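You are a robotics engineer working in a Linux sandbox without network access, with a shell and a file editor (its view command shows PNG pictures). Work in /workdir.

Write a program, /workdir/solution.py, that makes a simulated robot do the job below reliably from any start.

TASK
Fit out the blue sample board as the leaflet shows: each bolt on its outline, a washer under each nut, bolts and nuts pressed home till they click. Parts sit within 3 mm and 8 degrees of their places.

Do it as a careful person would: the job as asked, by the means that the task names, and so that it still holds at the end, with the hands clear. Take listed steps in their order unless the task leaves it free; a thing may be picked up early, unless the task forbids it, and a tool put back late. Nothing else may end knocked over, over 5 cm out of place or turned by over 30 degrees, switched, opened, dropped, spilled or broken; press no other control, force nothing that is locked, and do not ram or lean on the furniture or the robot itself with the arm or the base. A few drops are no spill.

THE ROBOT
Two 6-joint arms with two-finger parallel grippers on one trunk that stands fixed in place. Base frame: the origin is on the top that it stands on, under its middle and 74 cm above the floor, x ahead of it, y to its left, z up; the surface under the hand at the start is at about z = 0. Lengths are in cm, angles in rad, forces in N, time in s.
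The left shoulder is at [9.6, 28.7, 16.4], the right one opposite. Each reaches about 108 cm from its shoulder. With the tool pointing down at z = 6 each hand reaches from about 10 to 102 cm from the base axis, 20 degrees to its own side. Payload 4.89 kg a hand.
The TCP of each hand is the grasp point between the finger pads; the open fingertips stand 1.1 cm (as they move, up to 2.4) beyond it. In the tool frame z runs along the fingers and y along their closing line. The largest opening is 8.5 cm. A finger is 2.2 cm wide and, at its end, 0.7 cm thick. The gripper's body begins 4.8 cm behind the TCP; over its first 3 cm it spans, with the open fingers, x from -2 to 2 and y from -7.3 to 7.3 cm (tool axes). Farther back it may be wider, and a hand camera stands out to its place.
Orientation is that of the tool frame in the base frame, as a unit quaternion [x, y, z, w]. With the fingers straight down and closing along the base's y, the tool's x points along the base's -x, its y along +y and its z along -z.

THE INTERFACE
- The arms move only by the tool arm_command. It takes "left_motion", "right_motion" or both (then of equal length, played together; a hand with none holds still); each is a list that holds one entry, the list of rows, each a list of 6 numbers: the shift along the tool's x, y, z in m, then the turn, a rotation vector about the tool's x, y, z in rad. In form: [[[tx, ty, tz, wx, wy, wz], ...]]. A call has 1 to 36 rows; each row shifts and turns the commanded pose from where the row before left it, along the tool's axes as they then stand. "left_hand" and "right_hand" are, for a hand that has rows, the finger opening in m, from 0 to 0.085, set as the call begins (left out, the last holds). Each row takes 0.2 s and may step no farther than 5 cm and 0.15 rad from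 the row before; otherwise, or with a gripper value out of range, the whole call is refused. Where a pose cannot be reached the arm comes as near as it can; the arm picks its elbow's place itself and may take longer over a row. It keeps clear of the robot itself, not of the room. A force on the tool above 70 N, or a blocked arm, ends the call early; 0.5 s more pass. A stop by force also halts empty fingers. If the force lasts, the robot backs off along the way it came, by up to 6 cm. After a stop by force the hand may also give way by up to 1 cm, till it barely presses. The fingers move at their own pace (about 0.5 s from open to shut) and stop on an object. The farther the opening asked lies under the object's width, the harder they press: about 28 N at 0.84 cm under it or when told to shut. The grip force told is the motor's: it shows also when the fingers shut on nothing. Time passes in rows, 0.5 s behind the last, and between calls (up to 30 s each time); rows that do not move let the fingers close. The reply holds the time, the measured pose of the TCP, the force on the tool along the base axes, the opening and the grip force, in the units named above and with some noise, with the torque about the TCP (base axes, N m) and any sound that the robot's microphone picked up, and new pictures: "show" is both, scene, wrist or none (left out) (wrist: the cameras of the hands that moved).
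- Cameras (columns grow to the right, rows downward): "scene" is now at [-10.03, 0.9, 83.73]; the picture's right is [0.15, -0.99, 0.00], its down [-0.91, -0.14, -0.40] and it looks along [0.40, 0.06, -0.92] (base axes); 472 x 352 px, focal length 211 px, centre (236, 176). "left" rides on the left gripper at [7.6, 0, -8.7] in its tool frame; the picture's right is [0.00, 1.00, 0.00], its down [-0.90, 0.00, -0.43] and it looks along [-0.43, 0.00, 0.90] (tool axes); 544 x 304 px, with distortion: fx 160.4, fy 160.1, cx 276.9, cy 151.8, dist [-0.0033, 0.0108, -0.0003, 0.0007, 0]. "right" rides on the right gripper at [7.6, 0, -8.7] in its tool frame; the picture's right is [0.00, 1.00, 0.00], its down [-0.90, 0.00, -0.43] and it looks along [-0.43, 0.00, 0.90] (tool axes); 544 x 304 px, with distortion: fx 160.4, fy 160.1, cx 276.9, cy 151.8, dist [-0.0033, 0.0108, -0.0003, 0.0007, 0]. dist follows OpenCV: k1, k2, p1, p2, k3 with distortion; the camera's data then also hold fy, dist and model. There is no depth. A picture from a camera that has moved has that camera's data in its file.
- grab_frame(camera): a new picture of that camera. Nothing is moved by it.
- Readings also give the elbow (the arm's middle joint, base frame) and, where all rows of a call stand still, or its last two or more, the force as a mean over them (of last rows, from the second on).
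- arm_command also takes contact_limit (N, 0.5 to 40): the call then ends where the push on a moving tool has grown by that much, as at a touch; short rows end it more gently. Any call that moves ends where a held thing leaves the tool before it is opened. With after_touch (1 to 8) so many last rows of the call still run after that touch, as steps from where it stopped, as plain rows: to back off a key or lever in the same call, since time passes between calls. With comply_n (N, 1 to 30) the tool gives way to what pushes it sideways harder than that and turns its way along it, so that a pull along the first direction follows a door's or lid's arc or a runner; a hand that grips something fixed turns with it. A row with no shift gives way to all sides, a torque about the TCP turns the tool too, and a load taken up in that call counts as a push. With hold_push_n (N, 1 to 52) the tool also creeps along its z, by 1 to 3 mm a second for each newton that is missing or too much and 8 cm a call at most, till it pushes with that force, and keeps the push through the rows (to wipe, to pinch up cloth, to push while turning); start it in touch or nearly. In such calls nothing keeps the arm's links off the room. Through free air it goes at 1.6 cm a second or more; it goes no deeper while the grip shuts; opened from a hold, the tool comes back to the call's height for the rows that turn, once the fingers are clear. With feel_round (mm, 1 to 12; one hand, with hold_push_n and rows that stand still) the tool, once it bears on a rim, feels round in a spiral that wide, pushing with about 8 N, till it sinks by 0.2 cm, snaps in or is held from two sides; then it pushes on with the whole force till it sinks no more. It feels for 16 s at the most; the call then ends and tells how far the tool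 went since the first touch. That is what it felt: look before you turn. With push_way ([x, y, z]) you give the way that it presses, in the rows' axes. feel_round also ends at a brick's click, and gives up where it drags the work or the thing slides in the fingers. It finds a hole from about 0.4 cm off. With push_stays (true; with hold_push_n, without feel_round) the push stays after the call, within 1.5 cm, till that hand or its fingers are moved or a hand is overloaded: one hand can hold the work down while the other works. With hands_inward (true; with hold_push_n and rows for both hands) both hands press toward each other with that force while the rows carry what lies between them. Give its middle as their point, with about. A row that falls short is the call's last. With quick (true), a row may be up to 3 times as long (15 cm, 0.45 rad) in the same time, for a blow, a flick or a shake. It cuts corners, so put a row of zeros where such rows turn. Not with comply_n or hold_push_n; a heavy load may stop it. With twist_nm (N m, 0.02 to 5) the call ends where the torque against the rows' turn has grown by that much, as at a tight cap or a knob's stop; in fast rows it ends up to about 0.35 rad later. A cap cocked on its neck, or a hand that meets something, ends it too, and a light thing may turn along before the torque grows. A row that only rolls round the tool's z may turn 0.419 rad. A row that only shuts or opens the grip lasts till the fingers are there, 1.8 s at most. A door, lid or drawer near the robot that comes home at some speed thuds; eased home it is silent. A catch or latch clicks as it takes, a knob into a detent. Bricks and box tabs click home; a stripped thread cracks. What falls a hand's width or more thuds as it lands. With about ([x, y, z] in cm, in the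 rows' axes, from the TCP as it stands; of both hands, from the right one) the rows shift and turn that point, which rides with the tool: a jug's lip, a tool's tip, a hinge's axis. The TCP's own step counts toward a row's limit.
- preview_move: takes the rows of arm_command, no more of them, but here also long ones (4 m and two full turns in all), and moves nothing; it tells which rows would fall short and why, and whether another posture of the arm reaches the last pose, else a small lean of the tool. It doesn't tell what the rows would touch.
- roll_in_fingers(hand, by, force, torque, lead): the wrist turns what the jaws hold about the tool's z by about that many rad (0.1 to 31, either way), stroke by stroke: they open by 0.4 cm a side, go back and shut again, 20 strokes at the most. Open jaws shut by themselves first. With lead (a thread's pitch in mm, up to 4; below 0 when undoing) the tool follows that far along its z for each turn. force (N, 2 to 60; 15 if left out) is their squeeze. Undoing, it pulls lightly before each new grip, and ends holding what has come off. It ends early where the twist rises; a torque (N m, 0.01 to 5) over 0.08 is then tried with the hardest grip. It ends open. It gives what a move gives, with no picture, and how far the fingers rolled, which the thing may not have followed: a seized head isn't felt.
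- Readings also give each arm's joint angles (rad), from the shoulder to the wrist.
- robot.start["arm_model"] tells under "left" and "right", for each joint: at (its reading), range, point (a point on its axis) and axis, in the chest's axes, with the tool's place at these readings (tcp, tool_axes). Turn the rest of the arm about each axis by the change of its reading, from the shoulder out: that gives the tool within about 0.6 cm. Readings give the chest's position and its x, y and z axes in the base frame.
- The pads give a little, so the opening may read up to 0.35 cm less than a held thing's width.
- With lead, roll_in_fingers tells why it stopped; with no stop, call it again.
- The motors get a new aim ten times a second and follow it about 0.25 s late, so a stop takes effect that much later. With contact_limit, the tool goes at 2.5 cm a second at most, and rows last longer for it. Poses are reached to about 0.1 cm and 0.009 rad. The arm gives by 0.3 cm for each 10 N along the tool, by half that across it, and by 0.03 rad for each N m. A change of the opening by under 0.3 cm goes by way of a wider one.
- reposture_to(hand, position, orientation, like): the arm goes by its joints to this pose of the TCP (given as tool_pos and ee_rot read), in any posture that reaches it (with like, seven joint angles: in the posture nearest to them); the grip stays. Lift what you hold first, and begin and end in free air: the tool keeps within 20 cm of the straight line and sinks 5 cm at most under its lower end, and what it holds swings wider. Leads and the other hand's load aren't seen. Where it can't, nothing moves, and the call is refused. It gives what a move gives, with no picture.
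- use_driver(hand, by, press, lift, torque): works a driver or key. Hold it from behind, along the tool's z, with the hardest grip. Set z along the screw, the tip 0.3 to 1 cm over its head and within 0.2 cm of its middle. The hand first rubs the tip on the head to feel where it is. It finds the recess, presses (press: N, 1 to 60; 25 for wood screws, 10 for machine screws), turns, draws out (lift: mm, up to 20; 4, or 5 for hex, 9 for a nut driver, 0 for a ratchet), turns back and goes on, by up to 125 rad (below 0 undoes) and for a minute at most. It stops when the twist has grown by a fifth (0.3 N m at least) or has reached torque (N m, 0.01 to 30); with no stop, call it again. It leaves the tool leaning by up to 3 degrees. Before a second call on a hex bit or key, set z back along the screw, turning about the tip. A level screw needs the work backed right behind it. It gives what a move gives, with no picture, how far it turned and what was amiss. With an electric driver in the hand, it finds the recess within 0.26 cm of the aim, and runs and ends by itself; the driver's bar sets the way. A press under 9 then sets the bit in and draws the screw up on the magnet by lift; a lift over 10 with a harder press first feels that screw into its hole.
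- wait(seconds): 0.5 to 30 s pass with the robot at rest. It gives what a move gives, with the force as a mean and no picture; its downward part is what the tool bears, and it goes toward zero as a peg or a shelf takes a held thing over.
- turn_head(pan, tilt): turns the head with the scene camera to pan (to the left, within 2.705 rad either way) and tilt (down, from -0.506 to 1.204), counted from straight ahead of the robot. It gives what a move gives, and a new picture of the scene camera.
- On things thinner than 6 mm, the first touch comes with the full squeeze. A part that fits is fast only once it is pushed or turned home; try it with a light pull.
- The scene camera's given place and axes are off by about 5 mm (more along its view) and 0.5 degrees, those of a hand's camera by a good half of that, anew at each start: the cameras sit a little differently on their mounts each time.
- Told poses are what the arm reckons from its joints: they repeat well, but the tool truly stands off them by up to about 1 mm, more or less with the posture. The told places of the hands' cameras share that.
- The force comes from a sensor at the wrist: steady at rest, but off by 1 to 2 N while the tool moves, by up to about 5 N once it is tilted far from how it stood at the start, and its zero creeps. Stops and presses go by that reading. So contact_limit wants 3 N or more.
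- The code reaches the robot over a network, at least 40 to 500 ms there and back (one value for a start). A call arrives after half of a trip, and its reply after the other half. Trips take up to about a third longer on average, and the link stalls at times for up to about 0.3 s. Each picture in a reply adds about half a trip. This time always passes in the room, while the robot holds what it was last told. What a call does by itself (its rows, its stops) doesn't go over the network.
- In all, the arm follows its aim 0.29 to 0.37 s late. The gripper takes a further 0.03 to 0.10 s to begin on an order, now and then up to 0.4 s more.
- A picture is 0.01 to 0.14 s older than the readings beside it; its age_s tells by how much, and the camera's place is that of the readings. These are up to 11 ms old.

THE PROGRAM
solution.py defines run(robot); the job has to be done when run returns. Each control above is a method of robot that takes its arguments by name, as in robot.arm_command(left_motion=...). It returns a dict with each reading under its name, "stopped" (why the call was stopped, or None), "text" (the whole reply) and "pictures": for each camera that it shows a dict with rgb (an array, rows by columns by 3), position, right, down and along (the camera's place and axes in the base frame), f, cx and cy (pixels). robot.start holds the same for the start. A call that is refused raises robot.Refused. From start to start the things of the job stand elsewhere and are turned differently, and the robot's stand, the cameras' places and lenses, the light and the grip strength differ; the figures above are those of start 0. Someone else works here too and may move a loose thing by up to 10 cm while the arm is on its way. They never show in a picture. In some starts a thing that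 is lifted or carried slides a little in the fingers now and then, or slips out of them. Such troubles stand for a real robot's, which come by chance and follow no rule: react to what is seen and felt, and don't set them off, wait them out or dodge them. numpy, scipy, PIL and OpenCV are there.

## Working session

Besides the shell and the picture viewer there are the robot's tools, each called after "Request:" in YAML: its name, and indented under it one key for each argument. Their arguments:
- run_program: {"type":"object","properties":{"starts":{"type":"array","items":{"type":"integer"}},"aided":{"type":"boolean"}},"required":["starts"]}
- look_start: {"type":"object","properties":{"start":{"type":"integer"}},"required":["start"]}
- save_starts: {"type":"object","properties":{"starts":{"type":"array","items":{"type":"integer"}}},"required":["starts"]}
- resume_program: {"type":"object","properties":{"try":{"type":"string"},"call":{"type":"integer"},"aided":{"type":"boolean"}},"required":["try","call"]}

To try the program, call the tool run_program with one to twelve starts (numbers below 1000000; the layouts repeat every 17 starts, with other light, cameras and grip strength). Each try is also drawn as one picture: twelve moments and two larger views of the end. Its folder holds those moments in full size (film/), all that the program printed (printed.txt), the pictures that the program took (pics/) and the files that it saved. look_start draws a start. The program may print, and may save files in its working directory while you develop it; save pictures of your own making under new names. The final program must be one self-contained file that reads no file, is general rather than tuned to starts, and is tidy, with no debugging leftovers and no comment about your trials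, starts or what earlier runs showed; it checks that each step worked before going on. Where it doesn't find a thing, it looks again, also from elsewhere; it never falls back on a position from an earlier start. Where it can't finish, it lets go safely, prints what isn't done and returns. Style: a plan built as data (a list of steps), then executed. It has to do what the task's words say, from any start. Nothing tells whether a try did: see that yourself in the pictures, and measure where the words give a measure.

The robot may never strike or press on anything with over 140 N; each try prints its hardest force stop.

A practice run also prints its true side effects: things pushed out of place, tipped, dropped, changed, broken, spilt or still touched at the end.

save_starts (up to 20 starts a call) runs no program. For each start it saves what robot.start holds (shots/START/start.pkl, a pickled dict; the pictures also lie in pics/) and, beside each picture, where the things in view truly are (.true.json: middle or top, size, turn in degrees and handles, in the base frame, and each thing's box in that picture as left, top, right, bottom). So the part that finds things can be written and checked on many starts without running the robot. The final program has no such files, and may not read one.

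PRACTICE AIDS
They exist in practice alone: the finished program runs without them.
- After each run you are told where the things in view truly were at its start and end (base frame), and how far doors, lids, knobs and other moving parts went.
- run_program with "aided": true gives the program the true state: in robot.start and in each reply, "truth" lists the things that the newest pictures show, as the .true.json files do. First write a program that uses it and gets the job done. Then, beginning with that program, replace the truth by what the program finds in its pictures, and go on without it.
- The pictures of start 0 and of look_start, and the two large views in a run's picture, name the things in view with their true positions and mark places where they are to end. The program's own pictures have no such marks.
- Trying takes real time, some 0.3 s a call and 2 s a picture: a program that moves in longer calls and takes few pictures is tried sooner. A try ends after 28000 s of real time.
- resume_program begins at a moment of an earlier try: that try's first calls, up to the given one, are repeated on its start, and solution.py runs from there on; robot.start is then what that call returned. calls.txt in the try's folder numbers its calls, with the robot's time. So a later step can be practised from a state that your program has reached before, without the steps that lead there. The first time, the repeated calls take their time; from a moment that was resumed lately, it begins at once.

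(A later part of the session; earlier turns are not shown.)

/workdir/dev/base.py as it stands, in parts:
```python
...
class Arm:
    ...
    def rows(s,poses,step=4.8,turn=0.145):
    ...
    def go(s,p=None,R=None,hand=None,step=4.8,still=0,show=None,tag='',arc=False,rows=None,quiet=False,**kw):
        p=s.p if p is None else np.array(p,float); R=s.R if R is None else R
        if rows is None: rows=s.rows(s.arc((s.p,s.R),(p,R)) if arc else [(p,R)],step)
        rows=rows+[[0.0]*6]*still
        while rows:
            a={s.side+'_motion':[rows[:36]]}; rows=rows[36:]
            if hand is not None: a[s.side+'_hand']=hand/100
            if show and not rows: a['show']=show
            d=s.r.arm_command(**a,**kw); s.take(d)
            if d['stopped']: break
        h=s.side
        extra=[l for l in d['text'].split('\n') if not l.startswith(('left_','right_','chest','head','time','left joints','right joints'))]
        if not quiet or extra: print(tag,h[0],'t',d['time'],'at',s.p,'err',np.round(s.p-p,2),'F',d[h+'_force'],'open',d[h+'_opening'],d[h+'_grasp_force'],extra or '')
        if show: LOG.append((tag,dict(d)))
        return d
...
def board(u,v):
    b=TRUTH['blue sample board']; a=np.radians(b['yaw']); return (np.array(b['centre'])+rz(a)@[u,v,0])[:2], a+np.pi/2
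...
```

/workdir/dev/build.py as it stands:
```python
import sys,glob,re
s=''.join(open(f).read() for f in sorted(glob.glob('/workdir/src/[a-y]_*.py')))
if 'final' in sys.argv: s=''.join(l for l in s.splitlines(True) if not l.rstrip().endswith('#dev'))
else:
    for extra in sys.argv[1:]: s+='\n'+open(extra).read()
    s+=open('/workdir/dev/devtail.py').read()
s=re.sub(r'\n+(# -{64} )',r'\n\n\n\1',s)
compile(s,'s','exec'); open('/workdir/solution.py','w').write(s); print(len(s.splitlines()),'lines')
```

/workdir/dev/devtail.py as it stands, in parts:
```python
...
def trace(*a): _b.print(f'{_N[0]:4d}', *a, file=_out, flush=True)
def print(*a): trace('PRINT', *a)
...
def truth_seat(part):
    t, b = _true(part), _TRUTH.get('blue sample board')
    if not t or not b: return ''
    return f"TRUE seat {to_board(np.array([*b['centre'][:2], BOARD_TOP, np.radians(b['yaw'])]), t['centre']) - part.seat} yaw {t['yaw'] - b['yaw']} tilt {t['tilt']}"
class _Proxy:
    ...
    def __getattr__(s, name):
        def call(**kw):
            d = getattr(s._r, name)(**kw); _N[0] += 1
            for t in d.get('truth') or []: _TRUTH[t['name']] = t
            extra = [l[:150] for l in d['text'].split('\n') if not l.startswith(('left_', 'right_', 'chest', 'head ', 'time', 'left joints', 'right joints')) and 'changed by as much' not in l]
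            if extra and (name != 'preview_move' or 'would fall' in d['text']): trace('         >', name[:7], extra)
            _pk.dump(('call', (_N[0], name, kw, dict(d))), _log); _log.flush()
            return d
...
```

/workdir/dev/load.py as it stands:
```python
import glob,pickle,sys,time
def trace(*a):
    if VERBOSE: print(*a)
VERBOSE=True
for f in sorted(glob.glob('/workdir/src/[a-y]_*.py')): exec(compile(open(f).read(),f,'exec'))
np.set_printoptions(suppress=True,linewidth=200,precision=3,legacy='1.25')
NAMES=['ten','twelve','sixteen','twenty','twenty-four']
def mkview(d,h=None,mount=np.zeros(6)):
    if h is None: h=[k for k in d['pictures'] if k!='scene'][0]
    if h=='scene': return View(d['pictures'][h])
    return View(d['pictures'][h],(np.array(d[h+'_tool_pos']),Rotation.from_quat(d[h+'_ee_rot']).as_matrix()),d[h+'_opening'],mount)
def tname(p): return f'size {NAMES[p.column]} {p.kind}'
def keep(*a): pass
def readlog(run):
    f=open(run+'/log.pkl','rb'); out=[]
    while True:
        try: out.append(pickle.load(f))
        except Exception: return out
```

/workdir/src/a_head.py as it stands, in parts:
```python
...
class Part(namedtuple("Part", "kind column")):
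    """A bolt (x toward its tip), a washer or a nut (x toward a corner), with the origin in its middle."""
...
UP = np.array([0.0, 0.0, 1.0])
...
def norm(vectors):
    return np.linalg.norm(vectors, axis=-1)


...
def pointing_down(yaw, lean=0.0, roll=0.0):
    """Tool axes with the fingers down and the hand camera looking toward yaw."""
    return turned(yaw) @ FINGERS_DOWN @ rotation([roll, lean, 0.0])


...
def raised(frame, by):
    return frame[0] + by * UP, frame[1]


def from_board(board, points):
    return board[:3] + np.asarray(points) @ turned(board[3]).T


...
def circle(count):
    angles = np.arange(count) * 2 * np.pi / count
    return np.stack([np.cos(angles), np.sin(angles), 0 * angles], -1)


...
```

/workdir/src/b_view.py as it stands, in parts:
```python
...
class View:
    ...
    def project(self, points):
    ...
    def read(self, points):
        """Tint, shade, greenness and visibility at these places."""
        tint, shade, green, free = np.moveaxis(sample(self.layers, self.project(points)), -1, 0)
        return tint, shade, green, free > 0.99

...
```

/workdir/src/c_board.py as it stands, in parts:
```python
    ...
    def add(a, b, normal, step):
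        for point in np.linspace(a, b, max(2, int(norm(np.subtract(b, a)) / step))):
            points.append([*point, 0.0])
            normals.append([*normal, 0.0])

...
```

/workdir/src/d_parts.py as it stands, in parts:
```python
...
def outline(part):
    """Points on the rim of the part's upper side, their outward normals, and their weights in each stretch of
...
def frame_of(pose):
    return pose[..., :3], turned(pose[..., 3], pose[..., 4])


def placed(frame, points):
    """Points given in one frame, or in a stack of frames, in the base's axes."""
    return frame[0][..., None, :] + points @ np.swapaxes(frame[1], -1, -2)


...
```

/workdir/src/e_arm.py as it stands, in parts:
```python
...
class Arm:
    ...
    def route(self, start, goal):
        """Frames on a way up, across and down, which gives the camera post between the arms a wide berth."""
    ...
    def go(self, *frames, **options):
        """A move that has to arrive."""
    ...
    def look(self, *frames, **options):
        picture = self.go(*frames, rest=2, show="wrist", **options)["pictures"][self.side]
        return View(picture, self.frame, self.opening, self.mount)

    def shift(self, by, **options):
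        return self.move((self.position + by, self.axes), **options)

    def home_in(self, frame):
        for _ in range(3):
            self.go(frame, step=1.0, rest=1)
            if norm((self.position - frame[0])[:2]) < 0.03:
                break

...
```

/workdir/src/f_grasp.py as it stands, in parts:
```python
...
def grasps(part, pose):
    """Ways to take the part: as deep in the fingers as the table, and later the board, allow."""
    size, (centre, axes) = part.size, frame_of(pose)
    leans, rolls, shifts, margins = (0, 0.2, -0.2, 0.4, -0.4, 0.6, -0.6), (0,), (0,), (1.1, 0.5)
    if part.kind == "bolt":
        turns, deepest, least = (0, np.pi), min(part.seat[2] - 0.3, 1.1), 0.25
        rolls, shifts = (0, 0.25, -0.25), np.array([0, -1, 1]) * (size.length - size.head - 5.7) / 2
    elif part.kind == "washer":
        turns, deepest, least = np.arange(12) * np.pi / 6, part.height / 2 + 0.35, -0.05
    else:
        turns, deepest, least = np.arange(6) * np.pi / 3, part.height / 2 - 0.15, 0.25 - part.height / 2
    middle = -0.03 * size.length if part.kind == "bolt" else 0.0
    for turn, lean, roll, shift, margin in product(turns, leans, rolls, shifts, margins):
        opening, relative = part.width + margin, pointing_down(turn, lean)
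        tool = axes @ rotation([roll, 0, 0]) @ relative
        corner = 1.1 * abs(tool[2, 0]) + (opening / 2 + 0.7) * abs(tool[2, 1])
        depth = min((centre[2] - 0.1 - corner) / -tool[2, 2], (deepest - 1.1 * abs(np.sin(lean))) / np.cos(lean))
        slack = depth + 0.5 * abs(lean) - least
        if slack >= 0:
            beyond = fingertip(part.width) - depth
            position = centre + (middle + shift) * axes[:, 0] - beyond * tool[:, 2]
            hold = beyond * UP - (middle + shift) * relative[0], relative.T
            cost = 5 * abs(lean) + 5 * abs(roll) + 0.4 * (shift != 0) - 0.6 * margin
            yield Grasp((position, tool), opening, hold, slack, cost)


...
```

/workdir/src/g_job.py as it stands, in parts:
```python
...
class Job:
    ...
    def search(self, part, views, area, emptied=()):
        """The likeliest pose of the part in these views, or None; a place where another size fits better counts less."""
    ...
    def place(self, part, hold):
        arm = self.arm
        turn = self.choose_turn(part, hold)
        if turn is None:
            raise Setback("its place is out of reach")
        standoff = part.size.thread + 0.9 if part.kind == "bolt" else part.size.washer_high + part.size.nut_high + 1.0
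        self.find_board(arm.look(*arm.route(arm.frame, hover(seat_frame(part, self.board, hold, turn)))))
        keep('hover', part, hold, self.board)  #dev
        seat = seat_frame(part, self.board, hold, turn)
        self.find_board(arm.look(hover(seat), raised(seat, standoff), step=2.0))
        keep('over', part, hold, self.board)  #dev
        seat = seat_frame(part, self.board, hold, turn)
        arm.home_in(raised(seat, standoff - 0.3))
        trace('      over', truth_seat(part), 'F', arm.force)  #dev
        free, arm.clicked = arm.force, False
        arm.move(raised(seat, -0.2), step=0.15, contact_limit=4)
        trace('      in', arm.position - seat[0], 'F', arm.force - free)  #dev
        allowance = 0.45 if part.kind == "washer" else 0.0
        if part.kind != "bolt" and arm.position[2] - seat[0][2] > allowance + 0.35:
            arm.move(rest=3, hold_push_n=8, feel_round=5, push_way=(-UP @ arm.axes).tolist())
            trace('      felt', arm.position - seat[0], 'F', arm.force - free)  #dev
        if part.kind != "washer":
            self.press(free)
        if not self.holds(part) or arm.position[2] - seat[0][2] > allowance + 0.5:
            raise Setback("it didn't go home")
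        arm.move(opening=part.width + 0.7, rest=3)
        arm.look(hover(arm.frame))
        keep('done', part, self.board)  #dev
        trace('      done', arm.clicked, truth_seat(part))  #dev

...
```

```bash
cd /workdir; cat > dev/calls.py <<'E'
exec(open('/workdir/dev/load.py').read())
run=glob.glob(f'/workdir/runs/{sys.argv[1]}')[0]; L=readlog(run)
for rng in sys.argv[2:]:
  a,b=map(int,rng.split('-')); print('--')
  for tag,x in L:
    if tag=='call' and a<=x[0]<=b and x[1]!='preview_move':
        n,name,kw,d=x; h='left' if 'left_motion' in kw else 'right'; rows=np.array(kw.get(h+'_motion',[[[0]*6]])[0])
        ex=[l[:90] for l in d['text'].split('\n') if l.startswith(('heard','stopped','the ')) or 'reach' in l]
        print(n,h[0],len(rows),np.round(rows.sum(0)[:3]*100,2),{k.replace(h+'_','')[:5]:(round(v,4) if isinstance(v,float) else v) for k,v in kw.items() if 'motion' not in k and v!='none' and k!='push_way'},'p',d[h+'_tool_pos'],'F',d[h+'_force'],'T',d[h+'_wrist_torque'],'o',d[h+'_opening'],d[h+'_grasp_force'],[e.replace('the force on the tool changed by as much as was asked','touch')[:60] for e in ex] or '')
E
python3 dev/calls.py 008_start1 156-161 182-187 234-238 | tr -d "',"; python3 dev/calls.py 008_start2 75-80 152-157 252-255| tr -d "',"; python3 dev/calls.py 008_start7 223-227 246-248 376-380| tr -d "',"
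```

```text
--
156 l 3 [-0.01 -0.01  0.15] {} p [35.09 12.82 5.39] F [-0.7 -0.2 -1.5] T [0.05 -0.11 0.01] o 1.52 35.0 
157 l 3 [-0.01  0.    0.15] {} p [35.1 12.81 5.26] F [-1.3 -0.1 -1.2] T [0.03 -0.19 0.01] o 1.52 34.6 
158 l 3 [-0.01  0.    0.15] {} p [35.12 12.82 5.25] F [0.2 0.5 1.8] T [0.0 -0.15 0.03] o 1.52 34.8 [heard: snap]
159 l 3 [ 0.   -0.01  0.05] {} p [35.14 12.82 5.24] F [-0.8 1.4 5.1] T [-0.07 -0.28 0.05] o 1.52 33.7 
160 l 3 [0. 0. 0.] {hand: 0.023} p [35.14 12.83 5.23] F [-1.5 0.7 -0.3] T [-0.11 -0.23 0.01] o 2.37 0.0 [heard: pop]
161 l 4 [-0.01  0.01 -6.27] {show: wrist} p [35.06 12.78 11.3] F [-0.6 -0.1 -0.5] T [0.0 -0.1 -0.01] o 2.37 0.1 
--
182 l 5 [-0.07 -0.02  3.94] {show: wrist} p [35.84 18.97 7.5] F [-0.8 0.3 -0.1] T [-0.07 -0.11 0.0] o 1.16 35.0 
183 l 2 [ 0.01 -0.01  0.29] {} p [35.85 18.97 7.2] F [-1.1 0.6 -0.9] T [-0.11 -0.16 0.0] o 1.16 34.9 
184 l 14 [ 0.01 -0.02  1.99] {conta: 4} p [35.92 19.01 5.23] F [0.1 1.4 -0.5] T [-0.14 -0.07 0.01] o 1.16 35.0 [heard: snap]
185 l 3 [ 0.01 -0.01  0.12] {} p [35.92 19.02 5.23] F [-3.3 1.0 4.8] T [-0.01 -0.34 0.06] o 1.16 35.0 
186 l 3 [0. 0. 0.] {hand: 0.019} p [35.89 19.01 5.12] F [-0.9 1.3 0.1] T [-0.2 -0.14 0.0] o 1.92 0.0 [heard: pop]
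187 l 4 [-0.02  0.03 -6.38] {show: wrist} p [35.83 18.99 11.45] F [-1.5 0.1 -1.3] T [-0.03 -0.22 0.0] o 1.92 0.0 
--
234 r 22 [-0.01 -0.01  3.26] {conta: 4} p [27.71 0.86 4.78] F [-0.7 -0.5 0.8] T [0.01 -0.07 0.01] o 4.36 34.8 [stopped in row 17 (right hand): touch; the]
235 r 3 [0. 0. 0.] {hold_: 8 feel_: 5} p [27.71 0.7 4.49] F [6.6 -14.9 9.7] T [-0.11 0.14 0.07] o 4.36 34.7 [the right tool went since the first touch: [-0.03 -0.2 -0.]
236 r 3 [0. 0. 0.] {hand: 0.051} p [27.6 0.69 4.41] F [-3.4 0.6 -0.2] T [-0.06 0.0 0.03] o 5.12 0.0 
237 r 4 [ 0.05 -0.43 -7.08] {show: wrist} p [27.53 1.04 11.25] F [0.1 0.3 -0.6] T [-0.04 0.0 0.0] o 5.16 0.1 [heard: pop]
--
75 l 22 [-1.19 -0.05  2.96] {conta: 4} p [17.01 15.61 5.83] F [1.1 -0.6 -2.9] T [0.09 0.21 -0.06] o 2.35 33.4 [stopped in row 22 (left hand): touch; the ]
76 l 3 [-0.06  0.    0.14] {} p [17.01 15.61 5.82] F [1.5 -0.4 -1.0] T [0.05 0.3 -0.05] o 2.35 34.3 
77 l 3 [-0.07  0.    0.13] {} p [17.02 15.61 5.79] F [-0.2 0.2 4.4] T [-0.03 0.1 0.06] o 2.35 33.9 [heard: snap]
78 l 3 [ 0.04  0.01 -0.07] {} p [17.02 15.61 5.79] F [-0.8 1.1 5.6] T [-0.02 0.09 -0.19] o 2.35 33.6 
79 l 3 [0. 0. 0.] {hand: 0.031} p [17.02 15.61 5.79] F [1.3 -0.1 -0.1] T [-0.01 0.15 -0.01] o 3.07 0.0 [heard: pop]
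80 l 4 [ 2.22  0.04 -5.26] {show: wrist} p [17.01 15.63 11.36] F [1.0 -0.3 -0.8] T [0.03 0.15 -0.04] o 3.07 0.1 
--
152 l 16 [-0.43 -0.04  2.34] {conta: 4} p [18.83 3.34 5.52] F [0.8 -0.6 -1.9] T [0.0 0.08 -0.02] o 1.51 33.9 [stopped in row 16 (left hand): touch; the ]
153 l 3 [-0.03  0.    0.15] {} p [18.83 3.33 5.48] F [0.5 -3.8 -0.7] T [0.02 0.03 -0.08] o 1.51 34.0 
154 l 3 [-0.02 -0.03  0.15] {} p [18.86 3.31 5.35] F [-1.2 0.7 5.0] T [0.07 -0.05 -0.02] o 1.51 34.1 [heard: snap]
155 l 3 [ 0.02  0.02 -0.02] {} p [18.86 3.31 5.34] F [1.0 -0.1 2.0] T [-0.06 0.32 0.06] o 1.51 33.9 
156 l 3 [0. 0. 0.] {hand: 0.023} p [18.85 3.42 5.23] F [0.5 -1.0 -0.1] T [0.13 0.05 -0.03] o 2.35 0.0 [heard: pop]
157 l 4 [ 1.28  0.02 -6.14] {show: wrist} p [18.82 3.43 11.53] F [1.1 -0.4 -0.7] T [0.04 0.16 -0.02] o 2.35 0.2 
--
252 r 22 [-0.   -0.03  3.19] {conta: 4} p [25.05 16.15 4.75] F [0.8 0.0 -0.2] T [0.0 0.0 0.0] o 4.35 33.8 [heard: snap stopped in row 17 (right hand): touch; the]
253 r 3 [0. 0. 0.] {hold_: 8 feel_: 5} p [25.0 16.14 4.44] F [-1.1 1.7 7.2] T [0.02 0.06 0.14] o 4.23 30.8 [the right tool went since the first touch: [-0.05 -0.01 -0]
254 r 3 [0. 0. 0.] {hand: 0.051} p [25.05 16.13 4.43] F [2.1 0.0 -0.2] T [0.01 -0.09 0.0] o 5.13 0.0 [heard: pop]
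255 r 4 [-0.12  0.33 -7.06] {show: wrist} p [24.96 16.06 11.15] F [-0.3 -0.1 -0.7] T [0.02 -0.04 0.01] o 5.16 0.0 
--
223 r 2 [-0.01 -0.04  0.35] {} p [30.83 -3.5 6.87] F [0.6 0.3 0.3] T [-0.04 0.09 0.01] o 4.32 32.6 
224 r 22 [-0.   -0.01  3.18] {conta: 4} p [30.82 -3.48 4.95] F [0.7 0.5 0.3] T [-0.08 0.11 0.0] o 4.32 32.4 [heard: pop stopped in row 16 (right hand): touch; the]
225 r 3 [0. 0. 0.] {hold_: 8 feel_: 5} p [30.75 -3.56 4.42] F [1.2 1.1 2.2] T [-0.1 0.11 0.01] o 4.32 32.4 [the right tool went since the first touch: [-0.07 -0.08 -0 heard: snap stopped in row 3 (right hand): it sank and bears again or i]
226 r 3 [0. 0. 0.] {hand: 0.051} p [30.73 -3.56 4.41] F [-0.7 0.6 0.3] T [-0.12 0.09 -0.01] o 5.08 0.0 [heard: pop]
227 r 4 [ 0.   -0.4  -7.08] {show: wrist} p [30.77 -3.58 11.49] F [0.4 0.2 0.1] T [-0.03 0.08 -0.01] o 5.12 0.1 
--
246 r 19 [-0.02  0.    2.76] {conta: 4} p [31.61 2.65 4.35] F [0.0 0.1 1.2] T [-0.01 0.03 0.02] o 3.63 32.9 [stopped in row 18 (right hand): touch; the]
247 r 3 [0. 0. 0.] {hand: 0.044} p [31.61 2.65 4.35] F [0.3 0.5 0.1] T [-0.06 0.05 0.01] o 4.39 0.0 [heard: pop]
248 r 4 [ 0.04 -0.   -7.15] {show: wrist} p [31.57 2.56 11.48] F [0.3 0.5 0.0] T [-0.07 0.07 -0.02] o 4.39 0.2 
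--
376 r 3 [-0.06  0.01  0.14] {} p [31.45 -3.01 5.29] F [-0.1 0.2 1.1] T [0.01 -0.04 -0.02] o 3.6 32.9 
377 r 3 [-0.06  0.01  0.14] {} p [31.42 -3.01 5.21] F [-2.0 -0.7 5.0] T [0.07 -0.19 -0.1] o 3.6 32.6 [heard: snap]
378 r 3 [0.01 0.02 0.02] {} p [31.47 -2.99 5.17] F [1.3 -0.1 2.3] T [0.27 0.12 -0.24] o 3.6 32.9 [heard: snap pop]
379 r 3 [0. 0. 0.] {hand: 0.043} p [31.41 -3.01 5.15] F [-0.7 -0.2 1.0] T [0.03 -0.05 -0.04] o 4.32 0.1 [heard: pop]
380 r 4 [ 2.44 -0.05 -5.86] {show: wrist} p [31.51 -2.98 11.4] F [0.1 -0.2 0.7] T [0.05 -0.03 -0.03] o 4.36 0.1 
```

```bash
cd /workdir; grep -E "fit the M24 washer|board \[|done" runs/008_start2/out.txt | sed -n 1,18p | cut -c1-100; sed -n '225,231p' runs/008_start2/calls.txt; wc -l runs/008_start2/calls.txt
cat > dev/x1.py <<'E'

def run(robot):
    arm = Arm(robot, 'left'); board = np.array([20.75, 3.9, 2.07, np.radians(94.5)])
    for t in robot.grab_frame(camera='left')['truth']:
        if t['name'].startswith('blue'): board = np.array([*t['centre'][:2], 2.07, np.radians(t['yaw'])])
    for col in (1, 2, 3):
        part = Part('bolt', col); top = from_board(board, part.seat) + (part.width / 2 + 2.38) * UP; R = pointing_down(board[3] + np.pi / 2)
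        arm.go(*arm.route(arm.frame, (top + 0.4 * UP, R)), opening=0.0)
        for rep, st in enumerate((0.04, 0.2)):
            free = arm.force; line = ''
            for k in range(40):
                d = arm.shift(-st * UP); f = (arm.force - free)[2]; line += f" {f:.0f}{d.get('heard', '')}"
                if f > 14: break
            for j in range(k + 1):
                d = arm.shift(st * UP); f = (arm.force - free)[2]; line += f" {f:.0f}{d.get('heard', '')}"
            trace('RES', part, st, line)
E
python3 dev/build.py dev/x1.py
```

```text
   5    leaflet [47.8   3.97  0.  ] board [21.    4.5   2.07  1.61]
  70       board [20.81  3.75  2.07  1.64] 243 1.0 0.9
  71       board [20.85  3.73  2.07  1.64] 243 1.0 0.92
  80       done False TRUE seat [-0.01  0.02  0.03] yaw 0.0 tilt 2
 116       board [20.83  3.75  2.06  1.64] 260 1.0 0.82
 117       board [20.84  3.76  2.07  1.64] 229 1.0 0.83
 125       done False TRUE seat [ 0.03 -0.03 -0.02] yaw -180.0 tilt 147
 147       board [20.8   3.75  2.09  1.63] 228 0.99 0.8
 148       board [20.82  3.77  2.09  1.64] 195 0.99 0.79
 157       done False TRUE seat [-0.03 -0.07  0.02] yaw 0.0 tilt 34
 175       board [20.83  3.75  2.08  1.64] 385 1.0 0.81
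 176       board [20.82  3.71  2.09  1.64] 338 0.99 0.8
 185       done False TRUE seat [-0.08 -0.06  0.01] yaw 0.0 tilt 34
 221       board [20.83  3.74  2.1   1.64] 257 0.99 0.67
 222       board [20.84  3.75  2.11  1.64] 193 0.99 0.65
 229       done False TRUE seat [-0.1   0.08  0.03] yaw -180.0 tilt 93
 229 fit the M24 washer
 248       board [20.85  3.8   2.04  1.63] 221 1.0 0.8
225 357.4 s arm_command
226 360.9 s arm_command
227 362.3 s arm_command
228 363.9 s arm_command
229 365.5 s arm_command
230 369.6 s arm_command
231 375.2 s arm_command
530 runs/008_start2/calls.txt
1098 lines
```

Request:
resume_program:
  try: "008_start2"
  call: 229
  aided: true

```text
start 2: the program ran to its end; ended at 544 s after 172 calls; force stops 0; side effects: none; picture: runs/009_start2/film.png
truly, at the start (base frame, cm): blue sample board middle [20.8, 3.8, 2.7], turned 94.0 degrees; size twenty washer middle [34.0, -19.9, 2.8], turned -83.0 degrees; size twenty-four washer middle [35.2, -29.5, 2.8], turned -83.0 degrees; size ten nut middle [42.9, -25.5, 0.4], turned 58.0 degrees; size ten bolt middle [30.9, 40.4, 2.3], turned -92.0 degrees; size twelve bolt middle [41.8, 36.2, 0.8], turned -63.0 degrees; size sixteen bolt middle [28.8, 50.6, 1.0], turned 143.0 degrees; size twenty nut middle [0.8, -29.6, 0.8], turned 175.0 degrees; size twenty bolt middle [38.3, 7.1, 1.3], turned 48.0 degrees; size twenty-four nut middle [22.5, -24.6, 1.0], turned 42.0 degrees; size twenty-four bolt middle [21.1, 29.3, 1.7], turned 26.0 degrees; leaflet middle [56.4, 3.0, 13.3], turned -90.0 degrees; bolt rest middle [30.6, 35.2, 2.2], turned -92.0 degrees; washer board middle [35.2, -29.5, 1.6], turned -83.0 degrees
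truly, at the end (base frame, cm): blue sample board middle [20.8, 3.7, 2.7], turned 94.0 degrees; size ten washer middle [35.8, -34.2, 2.7], turned -83.0 degrees; size twelve washer middle [34.6, -24.7, 2.7], turned -83.0 degrees; size sixteen washer middle [36.5, -39.0, 2.8], turned -83.0 degrees; size twenty washer middle [34.0, -19.9, 2.8], turned -83.0 degrees; size twenty-four washer middle [35.2, -29.5, 2.8], turned -83.0 degrees; size ten bolt middle [19.7, -9.1, 3.3], turned -86.0 degrees; size twelve nut middle [22.1, -38.5, 0.5], turned 170.0 degrees; size twelve bolt middle [19.0, -2.9, 3.4], turned 94.0 degrees; size sixteen bolt middle [18.2, 3.3, 3.7], turned 94.0 degrees; size twenty nut middle [0.8, -29.6, 0.8], turned 175.0 degrees; size twenty bolt middle [17.2, 9.4, 4.0], turned -86.0 degrees; size twenty-four nut middle [22.5, -24.6, 1.0], turned 42.0 degrees; size twenty-four bolt middle [16.2, 15.5, 4.4], turned 94.0 degrees; bolt rest middle [30.6, 35.2, 2.2], turned -92.0 degrees; short divider middle [10.5, -77.6, 3.0], turned 0.0 degrees
```

```bash
cd /workdir; grep -v ">" $(ls -td runs/*/ | head -1)out.txt | cut -c1-300
```

```text
  54 RES M12 bolt 0.04  0 -0 0 0 -0 -0 -0 -0 -0 -0 -0 3snap 2 2 5 5 5 8 8 11 11 11 14 14 14 16 16 14 14 11 11 11 8 8 8 6 6 3 3 3 0 0 -0 -1 -1 -0 -0 -0 -1 -0 -0 -0
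  64 RES M12 bolt 0.2  -0 -1 4 11 16 11 6 1 -1 -1
 109 RES M16 bolt 0.04  0 -0 -0 -0 -0 -0 -0 0 0 1 1 4snap 4 6 6 9 9 9 11 12 12 14 14 12 12 9 9 9 6 6 6 3 3 1 0 0 -1 -0 -1 -1 -1 -0 -0 -0
 119 RES M16 bolt 0.2  0 1 6 11 17 12 6 1 1 1
 162 RES M20 bolt 0.04  -0 -0 -0 0 0 -0 -1 -0 -0 -0 -0 3snap 4 6 5 9 9 8 12 12 15 12 12 12 9 9 6 6 6 3 3 -0 0 -0 -0 -0 0 -0 -0 -0 -1 -0
 172 RES M20 bolt 0.2  -0 1 6 13 19 13 7 2 1 1
```

```bash
cd /workdir; cat > dev/rep.py <<'E'
import sys,glob,re
pat=sys.argv[2]; keys=sys.argv[3].split(',')
for run in sorted(glob.glob(f'/workdir/runs/{sys.argv[1]}')):
    cur=None; out={}
    for l in open(run+'/out.txt'):
        m=re.match(r'\s*(\d+) fit the (.*)',l)
        if m: cur=m[2]; out[cur]=m[1]+' '; continue
        if not cur: continue
        t=re.sub(r'\s+',' ',l[4:]).strip().replace('[ ','[').replace(' ]',']')
        if 'heard' in t and 'heard' in keys: out[cur]+='<'+re.search(r"heard: ([^']*)",t)[1]+'> '
        elif any(t.startswith(k) for k in keys):
            t=re.sub(r'(exact \S+) \[.*?\] TRUE err',r'\1',t); t=re.sub(r' F \[.*','',t).replace('TRUE seat ','')
            out[cur]+=t+' | '
    for k,v in out.items():
        if re.search(pat,k): print(run.split('start')[1],k,v)
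E
python3 dev/rep.py '008*' 'M24 washer' grip,over,in,felt,heard; python3 dev/rep.py '008*' 'bolt' exact | cut -c1-110 | awk 'NR%2==0'
```

```text
0 M24 washer 253 grip 4.39 miss [-0.02 -0.05 -0.02] | over [-0.01 -0. 2.93] yaw 0.0 tilt 0 | in [-0.05 0.01 0.91] | felt [-0.08 -0.07 0.61] | <pop> 
1 M24 washer 210 grip 4.36 miss [-0.03 0.01 0.04] | over [-0.03 -0.07 3.03] yaw 3.0 tilt 1 | in [-0.03 -0.01 0.86] | felt [-0.03 -0.17 0.57] | <pop> 
2 M24 washer 229 grip 4.35 miss [0.01 0.02 0.03] | over [-0.03 -0.05 2.93] yaw 7.0 tilt 1 | <snap> in [0.02 -0.01 0.87] | felt [-0.03 -0.02 0.56] | <pop> 
4 M24 washer 170 grip 4.36 miss [0.01 0.04 0.03] | over [0.01 0.02 2.93] yaw 185.0 tilt 0 | <snap> in [0.03 -0.01 0.55] | <pop> 
5 M24 washer 286 grip 4.28 miss [-0.01 -0.08 0.02] | over [0.07 -0.06 3.03] yaw 13.0 tilt 0 | <snap> in [0.03 -0.03 0.59] | <pop, pop> 
6 M24 washer 280 grip 4.35 miss [-0.05 0.06 0.] | over [0.02 -0.13 2.93] yaw 6.0 tilt 1 | in [0.03 0.04 0.49] | 
7 M24 washer 200 grip 4.32 miss [0.03 -0.01 -0.] | over [-0.02 -0.07 2.83] yaw 190.0 tilt 0 | <pop> in [-0.02 0.02 1.06] | <snap> felt [-0.09 -0.06 0.53] | <pop> 
8 M24 washer 194 grip 4.37 miss [0.01 0.04 0.02] | over [0.08 0.01 3.13] yaw 187.0 tilt 0 | <pop> in [-0.04 0.04 1.03] | <snap> felt [-0.07 0.01 0.51] | <pop> 
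9 M24 washer 178 grip 4.37 miss [-0.01 -0.05 0.01] | over [-0.01 -0. 2.93] yaw 175.0 tilt 0 | in [-0.02 -0.02 0.88] | <pop> felt [-0.22 -0.16 0.58] | <pop> 
0 M20 bolt 74 exact 0.55 [0.09 -0.04 -0.39] yaw 2 tilt 30 | exact 0.56 [0.09 -0.03 -0.42] yaw 2 tilt 30 | exac
0 M12 bolt 184 
1 M24 bolt 42 exact 0.46 [0.01 0.06 -0.17] yaw -2 tilt 6 | 
1 M16 bolt 127 exact 0.50 [-0.04 0.03 -0.17] yaw 3 tilt 30 | 
1 M10 bolt 187 exact 0.62 [0.02 0.02 -0.14] yaw -1 tilt 11 | 
2 M20 bolt 80 exact 0.63 [-0. -0.11 -0.21] yaw 3 tilt 30 | exact 0.61 [0.01 -0.1 -0.13] yaw -177 tilt 150 | 
2 M12 bolt 157 exact 0.58 [0.13 0.02 -0.32] yaw -2 tilt 30 | 
4 M24 bolt 41 exact 0.43 [0.11 -0.13 -0.07] yaw 93 tilt 90 | 
4 M16 bolt 90 exact 0.57 [-0.03 0.02 -0.01] yaw 3 tilt 30 | 
4 M10 bolt 144 exact 0.50 [0.04 -0. -0.12] yaw -1 tilt 11 | 
5 M20 bolt 95 exact 0.54 [0.12 -0.03 -0.11] yaw 2 tilt 30 | 
5 M12 bolt 170 exact 0.54 [0.09 -0.15 -0.04] yaw -2 tilt 30 | exact 0.56 [0.06 -0.13 -0.] yaw -2 tilt 30 | 
6 M24 bolt 42 exact 0.60 [0.09 -0.11 -0.41] yaw 4 tilt 30 | exact 0.29 [0.16 -0.02 -1.02] yaw -8 tilt 35 | exa
6 M16 bolt 162 exact 0.63 [-0.22 0.11 -0.53] yaw -5 tilt 31 | exact 0.69 [-0.2 0.11 -0.45] yaw -5 tilt 31 | ex
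6 M10 bolt 243 exact 0.13 [-0.07 1.23 -0.13] yaw 0 tilt 9 | 
7 M20 bolt 82 exact 0.50 [0.06 -0.07 -0.34] yaw -3 tilt 30 | 
7 M12 bolt 150 exact 0.61 [0.1 0.08 -0.3] yaw 1 tilt 30 | 
8 M24 bolt 42 exact 0.60 [-0. 0.12 -0.36] yaw -2 tilt 6 | 
8 M16 bolt 113 exact 0.68 [0.01 -0.05 -0.23] yaw 2 tilt 30 | 
8 M10 bolt 168 exact 0.59 [-0.01 0.02 -0.08] yaw -1 tilt 9 | 
9 M20 bolt 68 exact 0.52 [0.16 -0.12 -0.21] yaw -1 tilt 30 | 
9 M12 bolt 127 
```

```bash
cd /workdir; cat > dev/x1.py <<'E'

def run(robot):
    arm = Arm(robot, 'right'); part = Part('washer', 4); top = arm.frame
    for op in (0.0, 4.0):
        arm.go(top, opening=op, rest=3); arm.home_in(raised(top, -0.3)); line = ''
        for k in range(16):
            d = arm.shift(-0.15 * UP); line += f" {arm.position[2]:.2f}:{np.round(arm.force).astype(int)}{arm.opening}{d.get('heard', '')}"
        trace('RES', d['right_grasp_force'], line); arm.look(); trace(truth_seat(part))
E
python3 dev/build.py dev/x1.py; python3 dev/rep.py '008*' 'M(20|16|12|10) washer' in,felt,heard | awk '{$4="";$3=""; printf "%s;", $0} NR%4==0{print ""}' | sed 's/in \[[^ ]* [^ ]* //g'
```

```text
1090 lines
0 M20   0.37] |;0 M16   0.37] |;0 M12   0.4] |;0 M10   0.39] |;
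1 M20   0.48] |;1 M16   0.42] |;1 M12   0.39] |;1 M10   0.42] |;
2 M20   0.39] |;2 M16   0.46] |;2 M12   0.48] |;2 M10   0.43] |;
4 M20   0.52] | <pop>;4 M16   0.43] |;4 M12   0.45] |;4 M10   0.34] |;
5 M20   0.39] |;5 M16   0.43] |;5 M12   0.46] |;5 M10   0.44] |;
6 M20   0.46] |;6 M16   0.46] |;6 M12   0.44] |;6 M10   0.43] |;
7 M20   0.33] | <pop>;7 M16   0.33] | <pop>;7 M12   0.3] |;7 M10   0.4] |;
8 M20   0.39] | <snap>;8 M16   0.43] |;8 M12   0.44] |;8 M10   0.44] |;
9 M20   0.36] |;9 M16   0.39] |;9 M12   0.41] |;9 M10   0.38] |;
```

Request:
resume_program:
  try: "008_start7"
  call: 223
  aided: true

```text
start 7: the program ran to its end; ended at 485 s after 38 calls; force stops 0; side effects: sb washer24 is still touched; sb bolt24 is still touched; picture: runs/010_start7/film.png
truly, at the start (base frame, cm): blue sample board middle [36.9, 8.1, 2.7], turned -95.0 degrees; size ten washer middle [43.4, -29.3, 2.7], turned -80.0 degrees; size twelve washer middle [41.8, -19.8, 2.7], turned -80.0 degrees; size sixteen washer middle [44.2, -34.0, 2.8], turned -80.0 degrees; size twenty washer middle [41.0, -15.1, 2.8], turned -80.0 degrees; size twenty-four washer middle [42.6, -24.6, 2.8], turned -80.0 degrees; size ten nut middle [27.9, -40.0, 0.4], turned -174.0 degrees; size ten bolt middle [35.5, 45.1, 2.3], turned -90.0 degrees; size twelve bolt middle [43.5, 31.9, 0.8], turned -160.0 degrees; size sixteen nut middle [47.0, -40.4, 0.7], turned -179.0 degrees; size sixteen bolt middle [40.5, 54.2, 1.0], turned -113.0 degrees; size twenty nut middle [34.0, -40.3, 0.8], turned 9.0 degrees; size twenty-four nut middle [10.0, -23.1, 1.0], turned 76.0 degrees; size twenty-four bolt middle [21.4, 37.0, 1.7], turned 63.0 degrees; leaflet middle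 [60.5, 7.9, 13.3], turned -90.0 degrees; washer board middle [42.6, -24.6, 1.6], turned -80.0 degrees
truly, at the end (base frame, cm): blue sample board middle [36.9, 8.1, 2.7], turned -95.0 degrees; size ten washer middle [43.4, -29.3, 2.7], turned -80.0 degrees; size twelve washer middle [41.8, -19.8, 2.7], turned -80.0 degrees; size sixteen washer middle [44.2, -34.0, 2.8], turned -80.0 degrees; size twenty washer middle [41.0, -15.1, 2.8], turned -80.0 degrees; size twenty-four washer middle [30.9, -3.4, 2.9], turned 95.0 degrees; size ten bolt middle [40.1, 20.5, 3.3], turned -96.0 degrees; size twelve nut middle [23.5, -13.1, 0.5], turned 10.0 degrees; size twelve bolt middle [39.8, 14.3, 3.4], turned -95.0 degrees; size sixteen nut middle [47.0, -40.4, 0.7], turned -179.0 degrees; size sixteen bolt middle [39.4, 8.2, 3.7], turned -95.0 degrees; size twenty nut middle [34.0, -40.3, 0.8], turned 9.0 degrees; size twenty bolt middle [39.5, 1.9, 4.1], turned -95.0 degrees; size twenty-four nut middle [10.0, -23.1, 1.0], turned 76.0 degrees; size twenty-four bolt middle [39.6, -4.3, 4.4], turned -96.0 degrees; washer board middle [42.6, -24.6, 1.6], turned -80.0 degrees
```

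```bash
cd /workdir; grep -v ">" $(ls -td runs/*/ | head -1)out.txt | tr -s ' ' | cut -c1-600
```

```text
 18 RES 32.5 6.42:[1 1 1]4.32 6.30:[1 0 0]4.32 6.10:[1 0 0]4.32 6.00:[1 0 0]4.32 5.86:[1 1 1]4.32 5.68:[1 0 0]4.32 5.56:[1 0 0]4.32 5.42:[1 0 0]4.32 5.23:[0 0 0]4.32 5.10:[0 0 0]4.32 4.98:[0 1 0]4.32 4.73:[1 0 0]4.32pop 4.69:[0 0 3]4.32snap 4.68:[-1 0 6]4.32 4.67:[-3 -1 8]4.32 4.64:[-4 -2 14]4.32
 19 TRUE seat [-0.13 0.03 0.63] yaw 190.0 tilt 1
 37 RES 14.5 6.41:[0 0 0]4.32 6.28:[1 1 0]4.32 6.06:[0 1 0]4.32 5.94:[0 0 1]4.32 5.83:[0 0 0]4.32 5.61:[0 0 0]4.32 5.52:[0 0 0]4.32 5.38:[0 0 0]4.32 5.17:[0 0 0]4.32 5.07:[0 0 0]4.32 4.95:[0 0 0]4.32 4.72:[0 0 0]4.32 4.71:[0 0 3]4.32 4.69:[-1 0 6]4.32 4.67:[-3 -2 11]4.32 4.67:[-4 -2 14]4.32
 38 TRUE seat [-0.13 0.03 0.63] yaw 190.0 tilt 1
```

```bash
cd /workdir; python3 - <<'E'
p='src/f_grasp.py'; s=open(p).read()
s=s.replace('''            hold = beyond * UP - (middle + shift) * relative[0], relative.T
''','''            held = relative if part.kind == "bolt" else pointing_down(0, lean)
            hold = beyond * UP - (middle + shift) * held[0], held.T
''')
open(p,'w').write(s)
E
cat >> dev/load.py <<'E'
def events(run):
    """yield (tag,args,pics,truth,mounts,n): pics = list of (reply, side) so far"""
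    pics=[]; T={}; M={'left':np.zeros(6),'right':np.zeros(6)}; n=0
    for tag,x in readlog(run):
        if tag=='call':
            n,d=x[0],x[3]
            for t in d.get('truth') or []: T[t['name']]=t
            for h in d.get('pictures',{}):
                if h!='scene': d['n']=n; pics.append((d,h))
        elif tag=='mount': M[x[0]]=x[1]
        else: yield tag,x,[(d,h,M[h]) for d,h in pics],dict(T),n
def tile(v,pts,size=200,pad=8,tint=False,text=''):
    px=v.project(pts); c=(px.max(0)+px.min(0))/2; r=np.ptp(px,axis=0).max()*.5+pad; k=size/2/r
    A=np.array([[-k,0,size/2+k*c[0]],[0,-k,size/2+k*c[1]]])
    im=cv2.warpAffine(v.rgb,A,(size,size),flags=cv2.INTER_CUBIC).clip(0,255).astype(np.uint8)[...,::-1].copy()
    if tint: im=cv2.applyColorMap(np.clip((cv2.warpAffine(v.layers,A,(size,size))[...,0]+.1)/.7*255,0,255).astype(np.uint8),cv2.COLORMAP_JET)
    for q in -(px-c)*k+size/2: cv2.circle(im,tuple(q.round().astype(int)),1,(0,0,0) if tint else (0,0,255),-1)
    cv2.putText(im,text,(3,12),0,.45,(0,255,255),1)
    return im
def sheet(ims,cols):
    while len(ims)%cols: ims.append(ims[0]*0)
    cv2.imwrite('/workdir/v/a.png',np.vstack([np.hstack(ims[i:i+cols]) for i in range(0,len(ims),cols)]))
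E
cat > dev/mkset.py <<'E'
exec(open('/workdir/dev/load.py').read())
S=[]
for run in sorted(sum([glob.glob('/workdir/runs/'+a) for a in sys.argv[1:]],[])):
    for tag,x,pics,T,n in events(run):
        if tag=='pick' and tname(Part(*x[0])) in T: S.append((run[14:],n,x[0],x[1],pics[-x[2]:],T[tname(Part(*x[0]))]))
pickle.dump(S,open('/workdir/dev/picks.pkl','wb')); print(len(S))
E
cd dev; python3 mkset.py '008*'; cat > t12.py <<'E'
exec(open('load.py').read())
S=pickle.load(open('picks.pkl','rb')); ims=[]; seen=set()
for run,n,p,pose,pics,t in S:
    p=Part(*p); key=(run[-1],str(p))
    if key in [('1','M20 bolt'),('6','M16 bolt'),('8','M24 bolt'),('5','M10 bolt')] and key not in seen or run[-1]=='6' and 60<n<70:
        seen.add(key); V=[mkview(*q) for q in pics]; pose=np.array([*t['centre'],*pose[3:]]); pts=placed(frame_of(pose),outline(p)[0])
        ims+=[tile(v,pts,230,text=f'{key} {pose[4]:.2f}') for v in V]+[tile(v,pts,230,tint=True) for v in V]
sheet(ims,6)
E
python3 t12.py
```

```text
150
```

View /workdir/v/a.png

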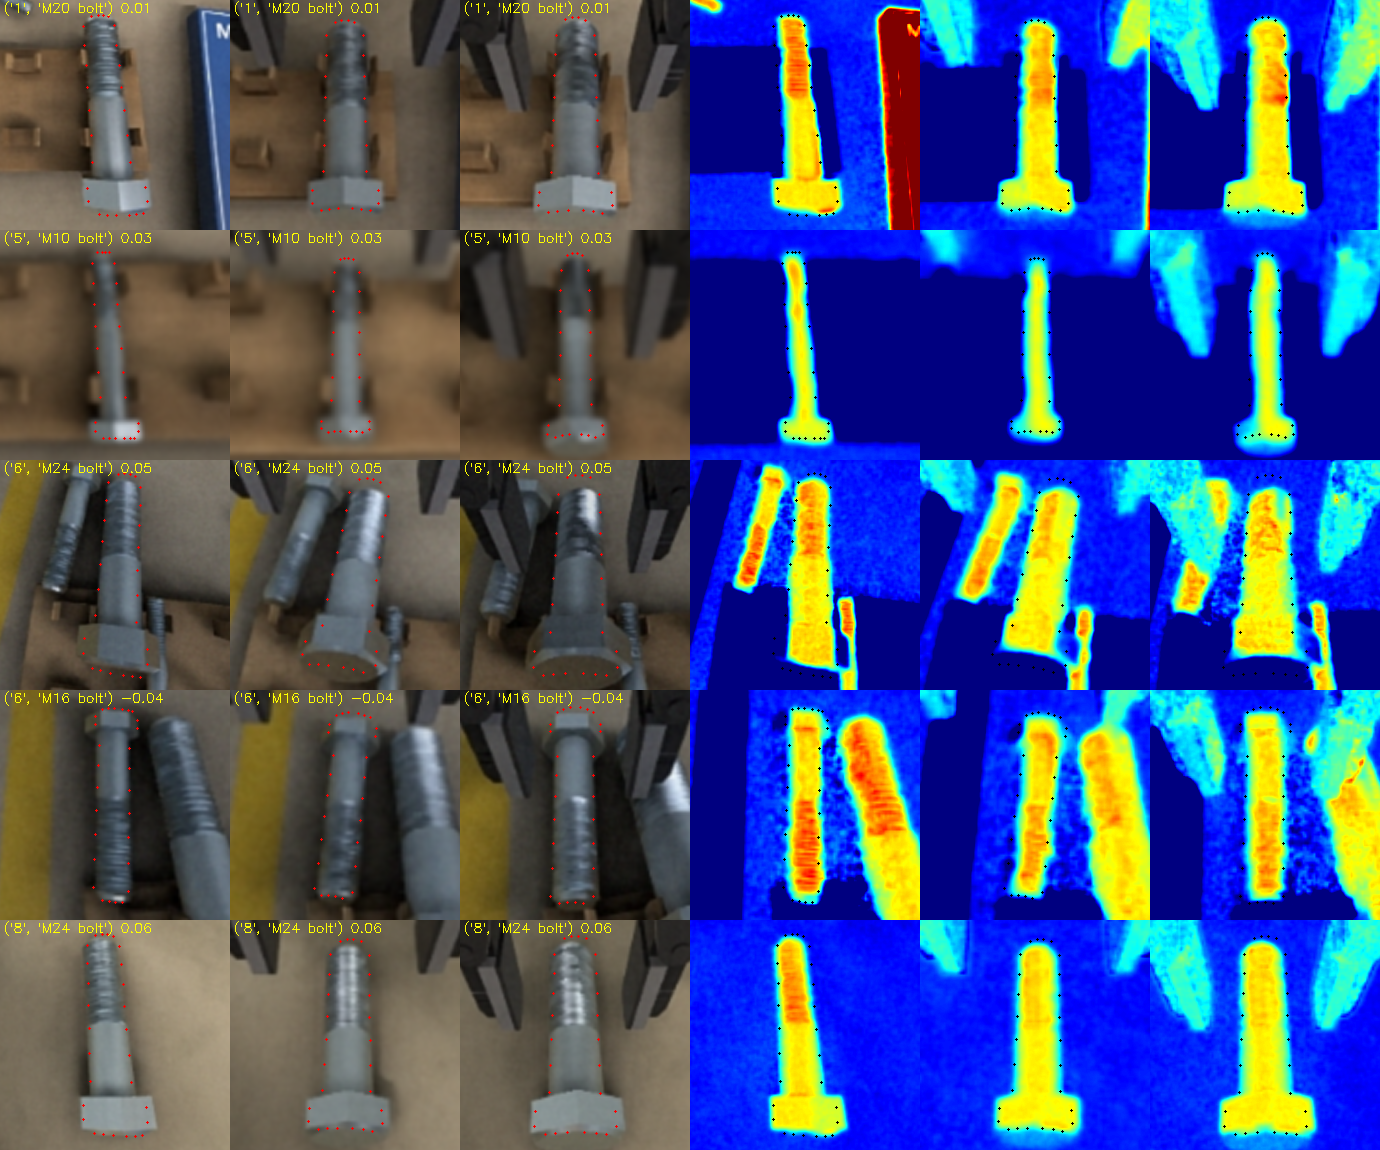

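```bash
cd /workdir/dev; cat > t13.py <<'E'
exec(open('load.py').read())
for run in sorted(glob.glob('../runs/'+sys.argv[1])):
    for tag,x,pics,T,n in events(run):
        if tag in('grip','hover','over'):
            p=Part(*x[0]); d,h,m=pics[-1]; t=[t for t in d['truth'] if t['name']==tname(p)]
            if not t: continue
            loc=(np.array(t[0]['centre'])-d[h+'_tool_pos'])@Rotation.from_quat(d[h+'_ee_rot']).as_matrix()
            if tag=='grip': g=loc; gp=p
            elif gp==p and norm(loc-g)>.2: print(run[-8:],n,p,tag,loc-g,t[0]['tilt'],d[h+'_opening'])
E
python3 t13.py '00[78]*'; cd ..; f(){ awk -v a=$2 -v b=$3 '$1>=a && $1<=b' runs/008_start$1/out.txt | grep -v "> preview" | tr -s ' ' | cut -c1-200; echo; }; f 0 84 95; f 0 238 247; f 4 362 376; f 5 170 181; f 6 255 265; f 9 127 133
```

```text
8_start2 451 M16 nut hover [0.026 0.057 0.25 ] 0 2.41
8_start2 452 M16 nut over [0.081 0.038 0.19 ] 0 2.41
8_start5 279 M10 bolt over [ 0.065 -0.049  0.188] 12 0.91
8_start5 330 M20 washer over [ 0.081  0.014 -0.25 ] 0 3.55
8_start5 375 M12 washer hover [ 0.045 -0.046 -0.22 ] 0 2.32
8_start5 376 M12 washer over [ 0.018 -0.061 -0.261] 0 2.32
8_start8 262 M16 washer over [-0.157  0.114  0.06 ] 0 2.96
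8_start9 290 M10 washer hover [-0.11  -0.048 -0.199] 3 1.92
8_start9 315 M24 nut hover [-0.081  0.019  0.45 ] 0 3.6
8_start9 316 M24 nut over [0.001 0.008 0.481] 1 3.6
8_start9 396 M12 nut over [-0.03   0.002 -0.22 ] 0 1.88
8_start9 426 M10 nut over [ 0.045 -0.004 -0.2  ] 0 1.68
 87 candidate 0.61 rival 0.50 [16.41 29.81 1. 3.34 0.08]
 93 grasp 1.61 [ 0.07 10.12 3.09 -2.97 -0.11 0.25] 3.1 [-0.27 0. 2.2 ] 4
 94 exact 0.55 [16.4 29.82 0.91 3.35 0.06] TRUE err [ 0.09 -0.04 -0.39] yaw 2 tilt 30
 95 > arm_com ["left hand out of reach, approached as far as the arm can: row 2 (row 2: the arm would meet the robot's body; short by 0.6 cm and 0.122 rad)"]
 95 PRINT fit the M20 bolt: the left arm fell short

 241 PRINT fit the M12 bolt: there is no room to take it
 243 TRUTH {'name': 'size twelve bolt', 'centre': [19.8, 36.0, 0.8], 'size': [1.9, 7.2, 2.2], 'yaw': -66.0, 'tilt': 30, 'foot_top_z': [-0.9, 2.4]}
 244 > arm_com ['right hand out of reach, approached as far as the arm can: row 2 (row 2: the arm would meet the other arm; short by 0.6 cm and 0.0 rad)']
 244 PRINT fit the M12 bolt: the right arm fell short
 244 PRINT Not done: fit the M12 bolt
 244 fit the M10 bolt
 246 TRUTH {'name': 'size ten bolt', 'centre': [30.4, 44.6, 2.3], 'size': [1.7, 6.6, 2.0], 'yaw': -91.0, 'tilt': 9, 'foot_top_z': [1.2, 3.4]}
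 247 > arm_com ['right hand out of reach, approached as far as the arm can: row 2 (row 2: the arm would meet the other arm; short by 0.6 cm and 0.0 rad)']
 247 PRINT fit the M10 bolt: the right arm fell short

 365 grip 3.6 miss [0.07 0.02 0.06] F [0. 0.5 0.8]
 367 board [ 22.46 -10.82 2.08 4.89] 315 0.96 0.76
 368 board [ 22.49 -10.83 2.08 4.89] 264 0.94 0.78
 371 over TRUE seat [0.03 0.12 2.98] yaw 1.0 tilt 0 F [ 0.1 0.5 -1. ]
 372 in [-0.06 0. 1.31] F [-0.2 -1.1 0.1]
 373 > arm_com ["right hand out of reach, approached as far as the arm can: row 1, 3 (row 1: the arm would meet the robot's body; short by 0.0 cm and 0.0 rad)", 'the right tool went since the first to
 373 felt [-0.05 0. 0.03] F [ 0.1 -0.9 0.1]
 373 press [ 19.78 -23.63 4.98] [ 0.1 -0.9 0.1] True
 374 eased [-1.4 -0.9 4.4] True
 376 > arm_com ["right hand out of reach, approached as far as the arm can: row 1 (row 1: the arm would meet the robot's body; short by 2.5 cm and 0.0 rad)"]
 376 PRINT fit the M24 nut: the right arm fell short

 170 done False TRUE seat [ 0.01 -0.01 0.02] yaw 0.0 tilt 34
 170 fit the M12 bolt
 170 TRUTH {'name': 'size twelve bolt', 'centre': [26.9, 39.1, 0.8], 'size': [1.9, 7.2, 2.2], 'yaw': -160.0, 'tilt': 30, 'foot_top_z': [-0.9, 2.4]}
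 179 grasp 0.86 [ 0.55 16.83 2.88 1.37 0. -0.25] 2.3 [ 0.22 -0. 2.15] 7
 181 > arm_com ['stops so far: 1', "stopped in row 15 (left hand): the arm was blocked (arm near the robot's body); the commanded pose is now the measured one"]
 181 PRINT fit the M12 bolt: the left arm was stopped

 256 TRUTH {'name': 'size ten bolt', 'centre': [35.8, 47.5, 2.3], 'size': [1.7, 6.6, 2.0], 'yaw': -87.0, 'tilt': 7, 'foot_top_z': [1.3, 3.4]}
 258 grasp 2.34 [ 0.64 26.99 3.8 -0.59 0. 0. ] 2.1 [-0.2 0. 1.5] 0
 262 candidate 0.72 rival 0.00 [35.83 47.42 2.25 0.05 -0. ]
 264 grasp 3.01 [ 0.64 27. 3.75 -0.59 -0. 0. ] 2.1 [-0.2 0. 1.5] 0
 265 PRINT fit the M10 bolt: the left arm fell short

 127 done False TRUE seat [-0.01 -0.1 0.02] yaw 0.0 tilt 42
 127 fit the M12 bolt
 127 TRUTH {'name': 'size twelve bolt', 'centre': [47.8, 44.6, 0.8], 'size': [1.9, 7.2, 2.2], 'yaw': -32.0, 'tilt': 30, 'foot_top_z': [-0.9, 2.4]}
 129 grasp -0.53 [ 0.38 39.57 2.5 0.63 0. 0. ] 2.3 [-0.22 0. 1.7 ] 0
 133 candidate 0.68 rival 0.62 [47.86 44.61 0.3 1.05 0.03]
 133 PRINT fit the M12 bolt: there is no room to take it
```

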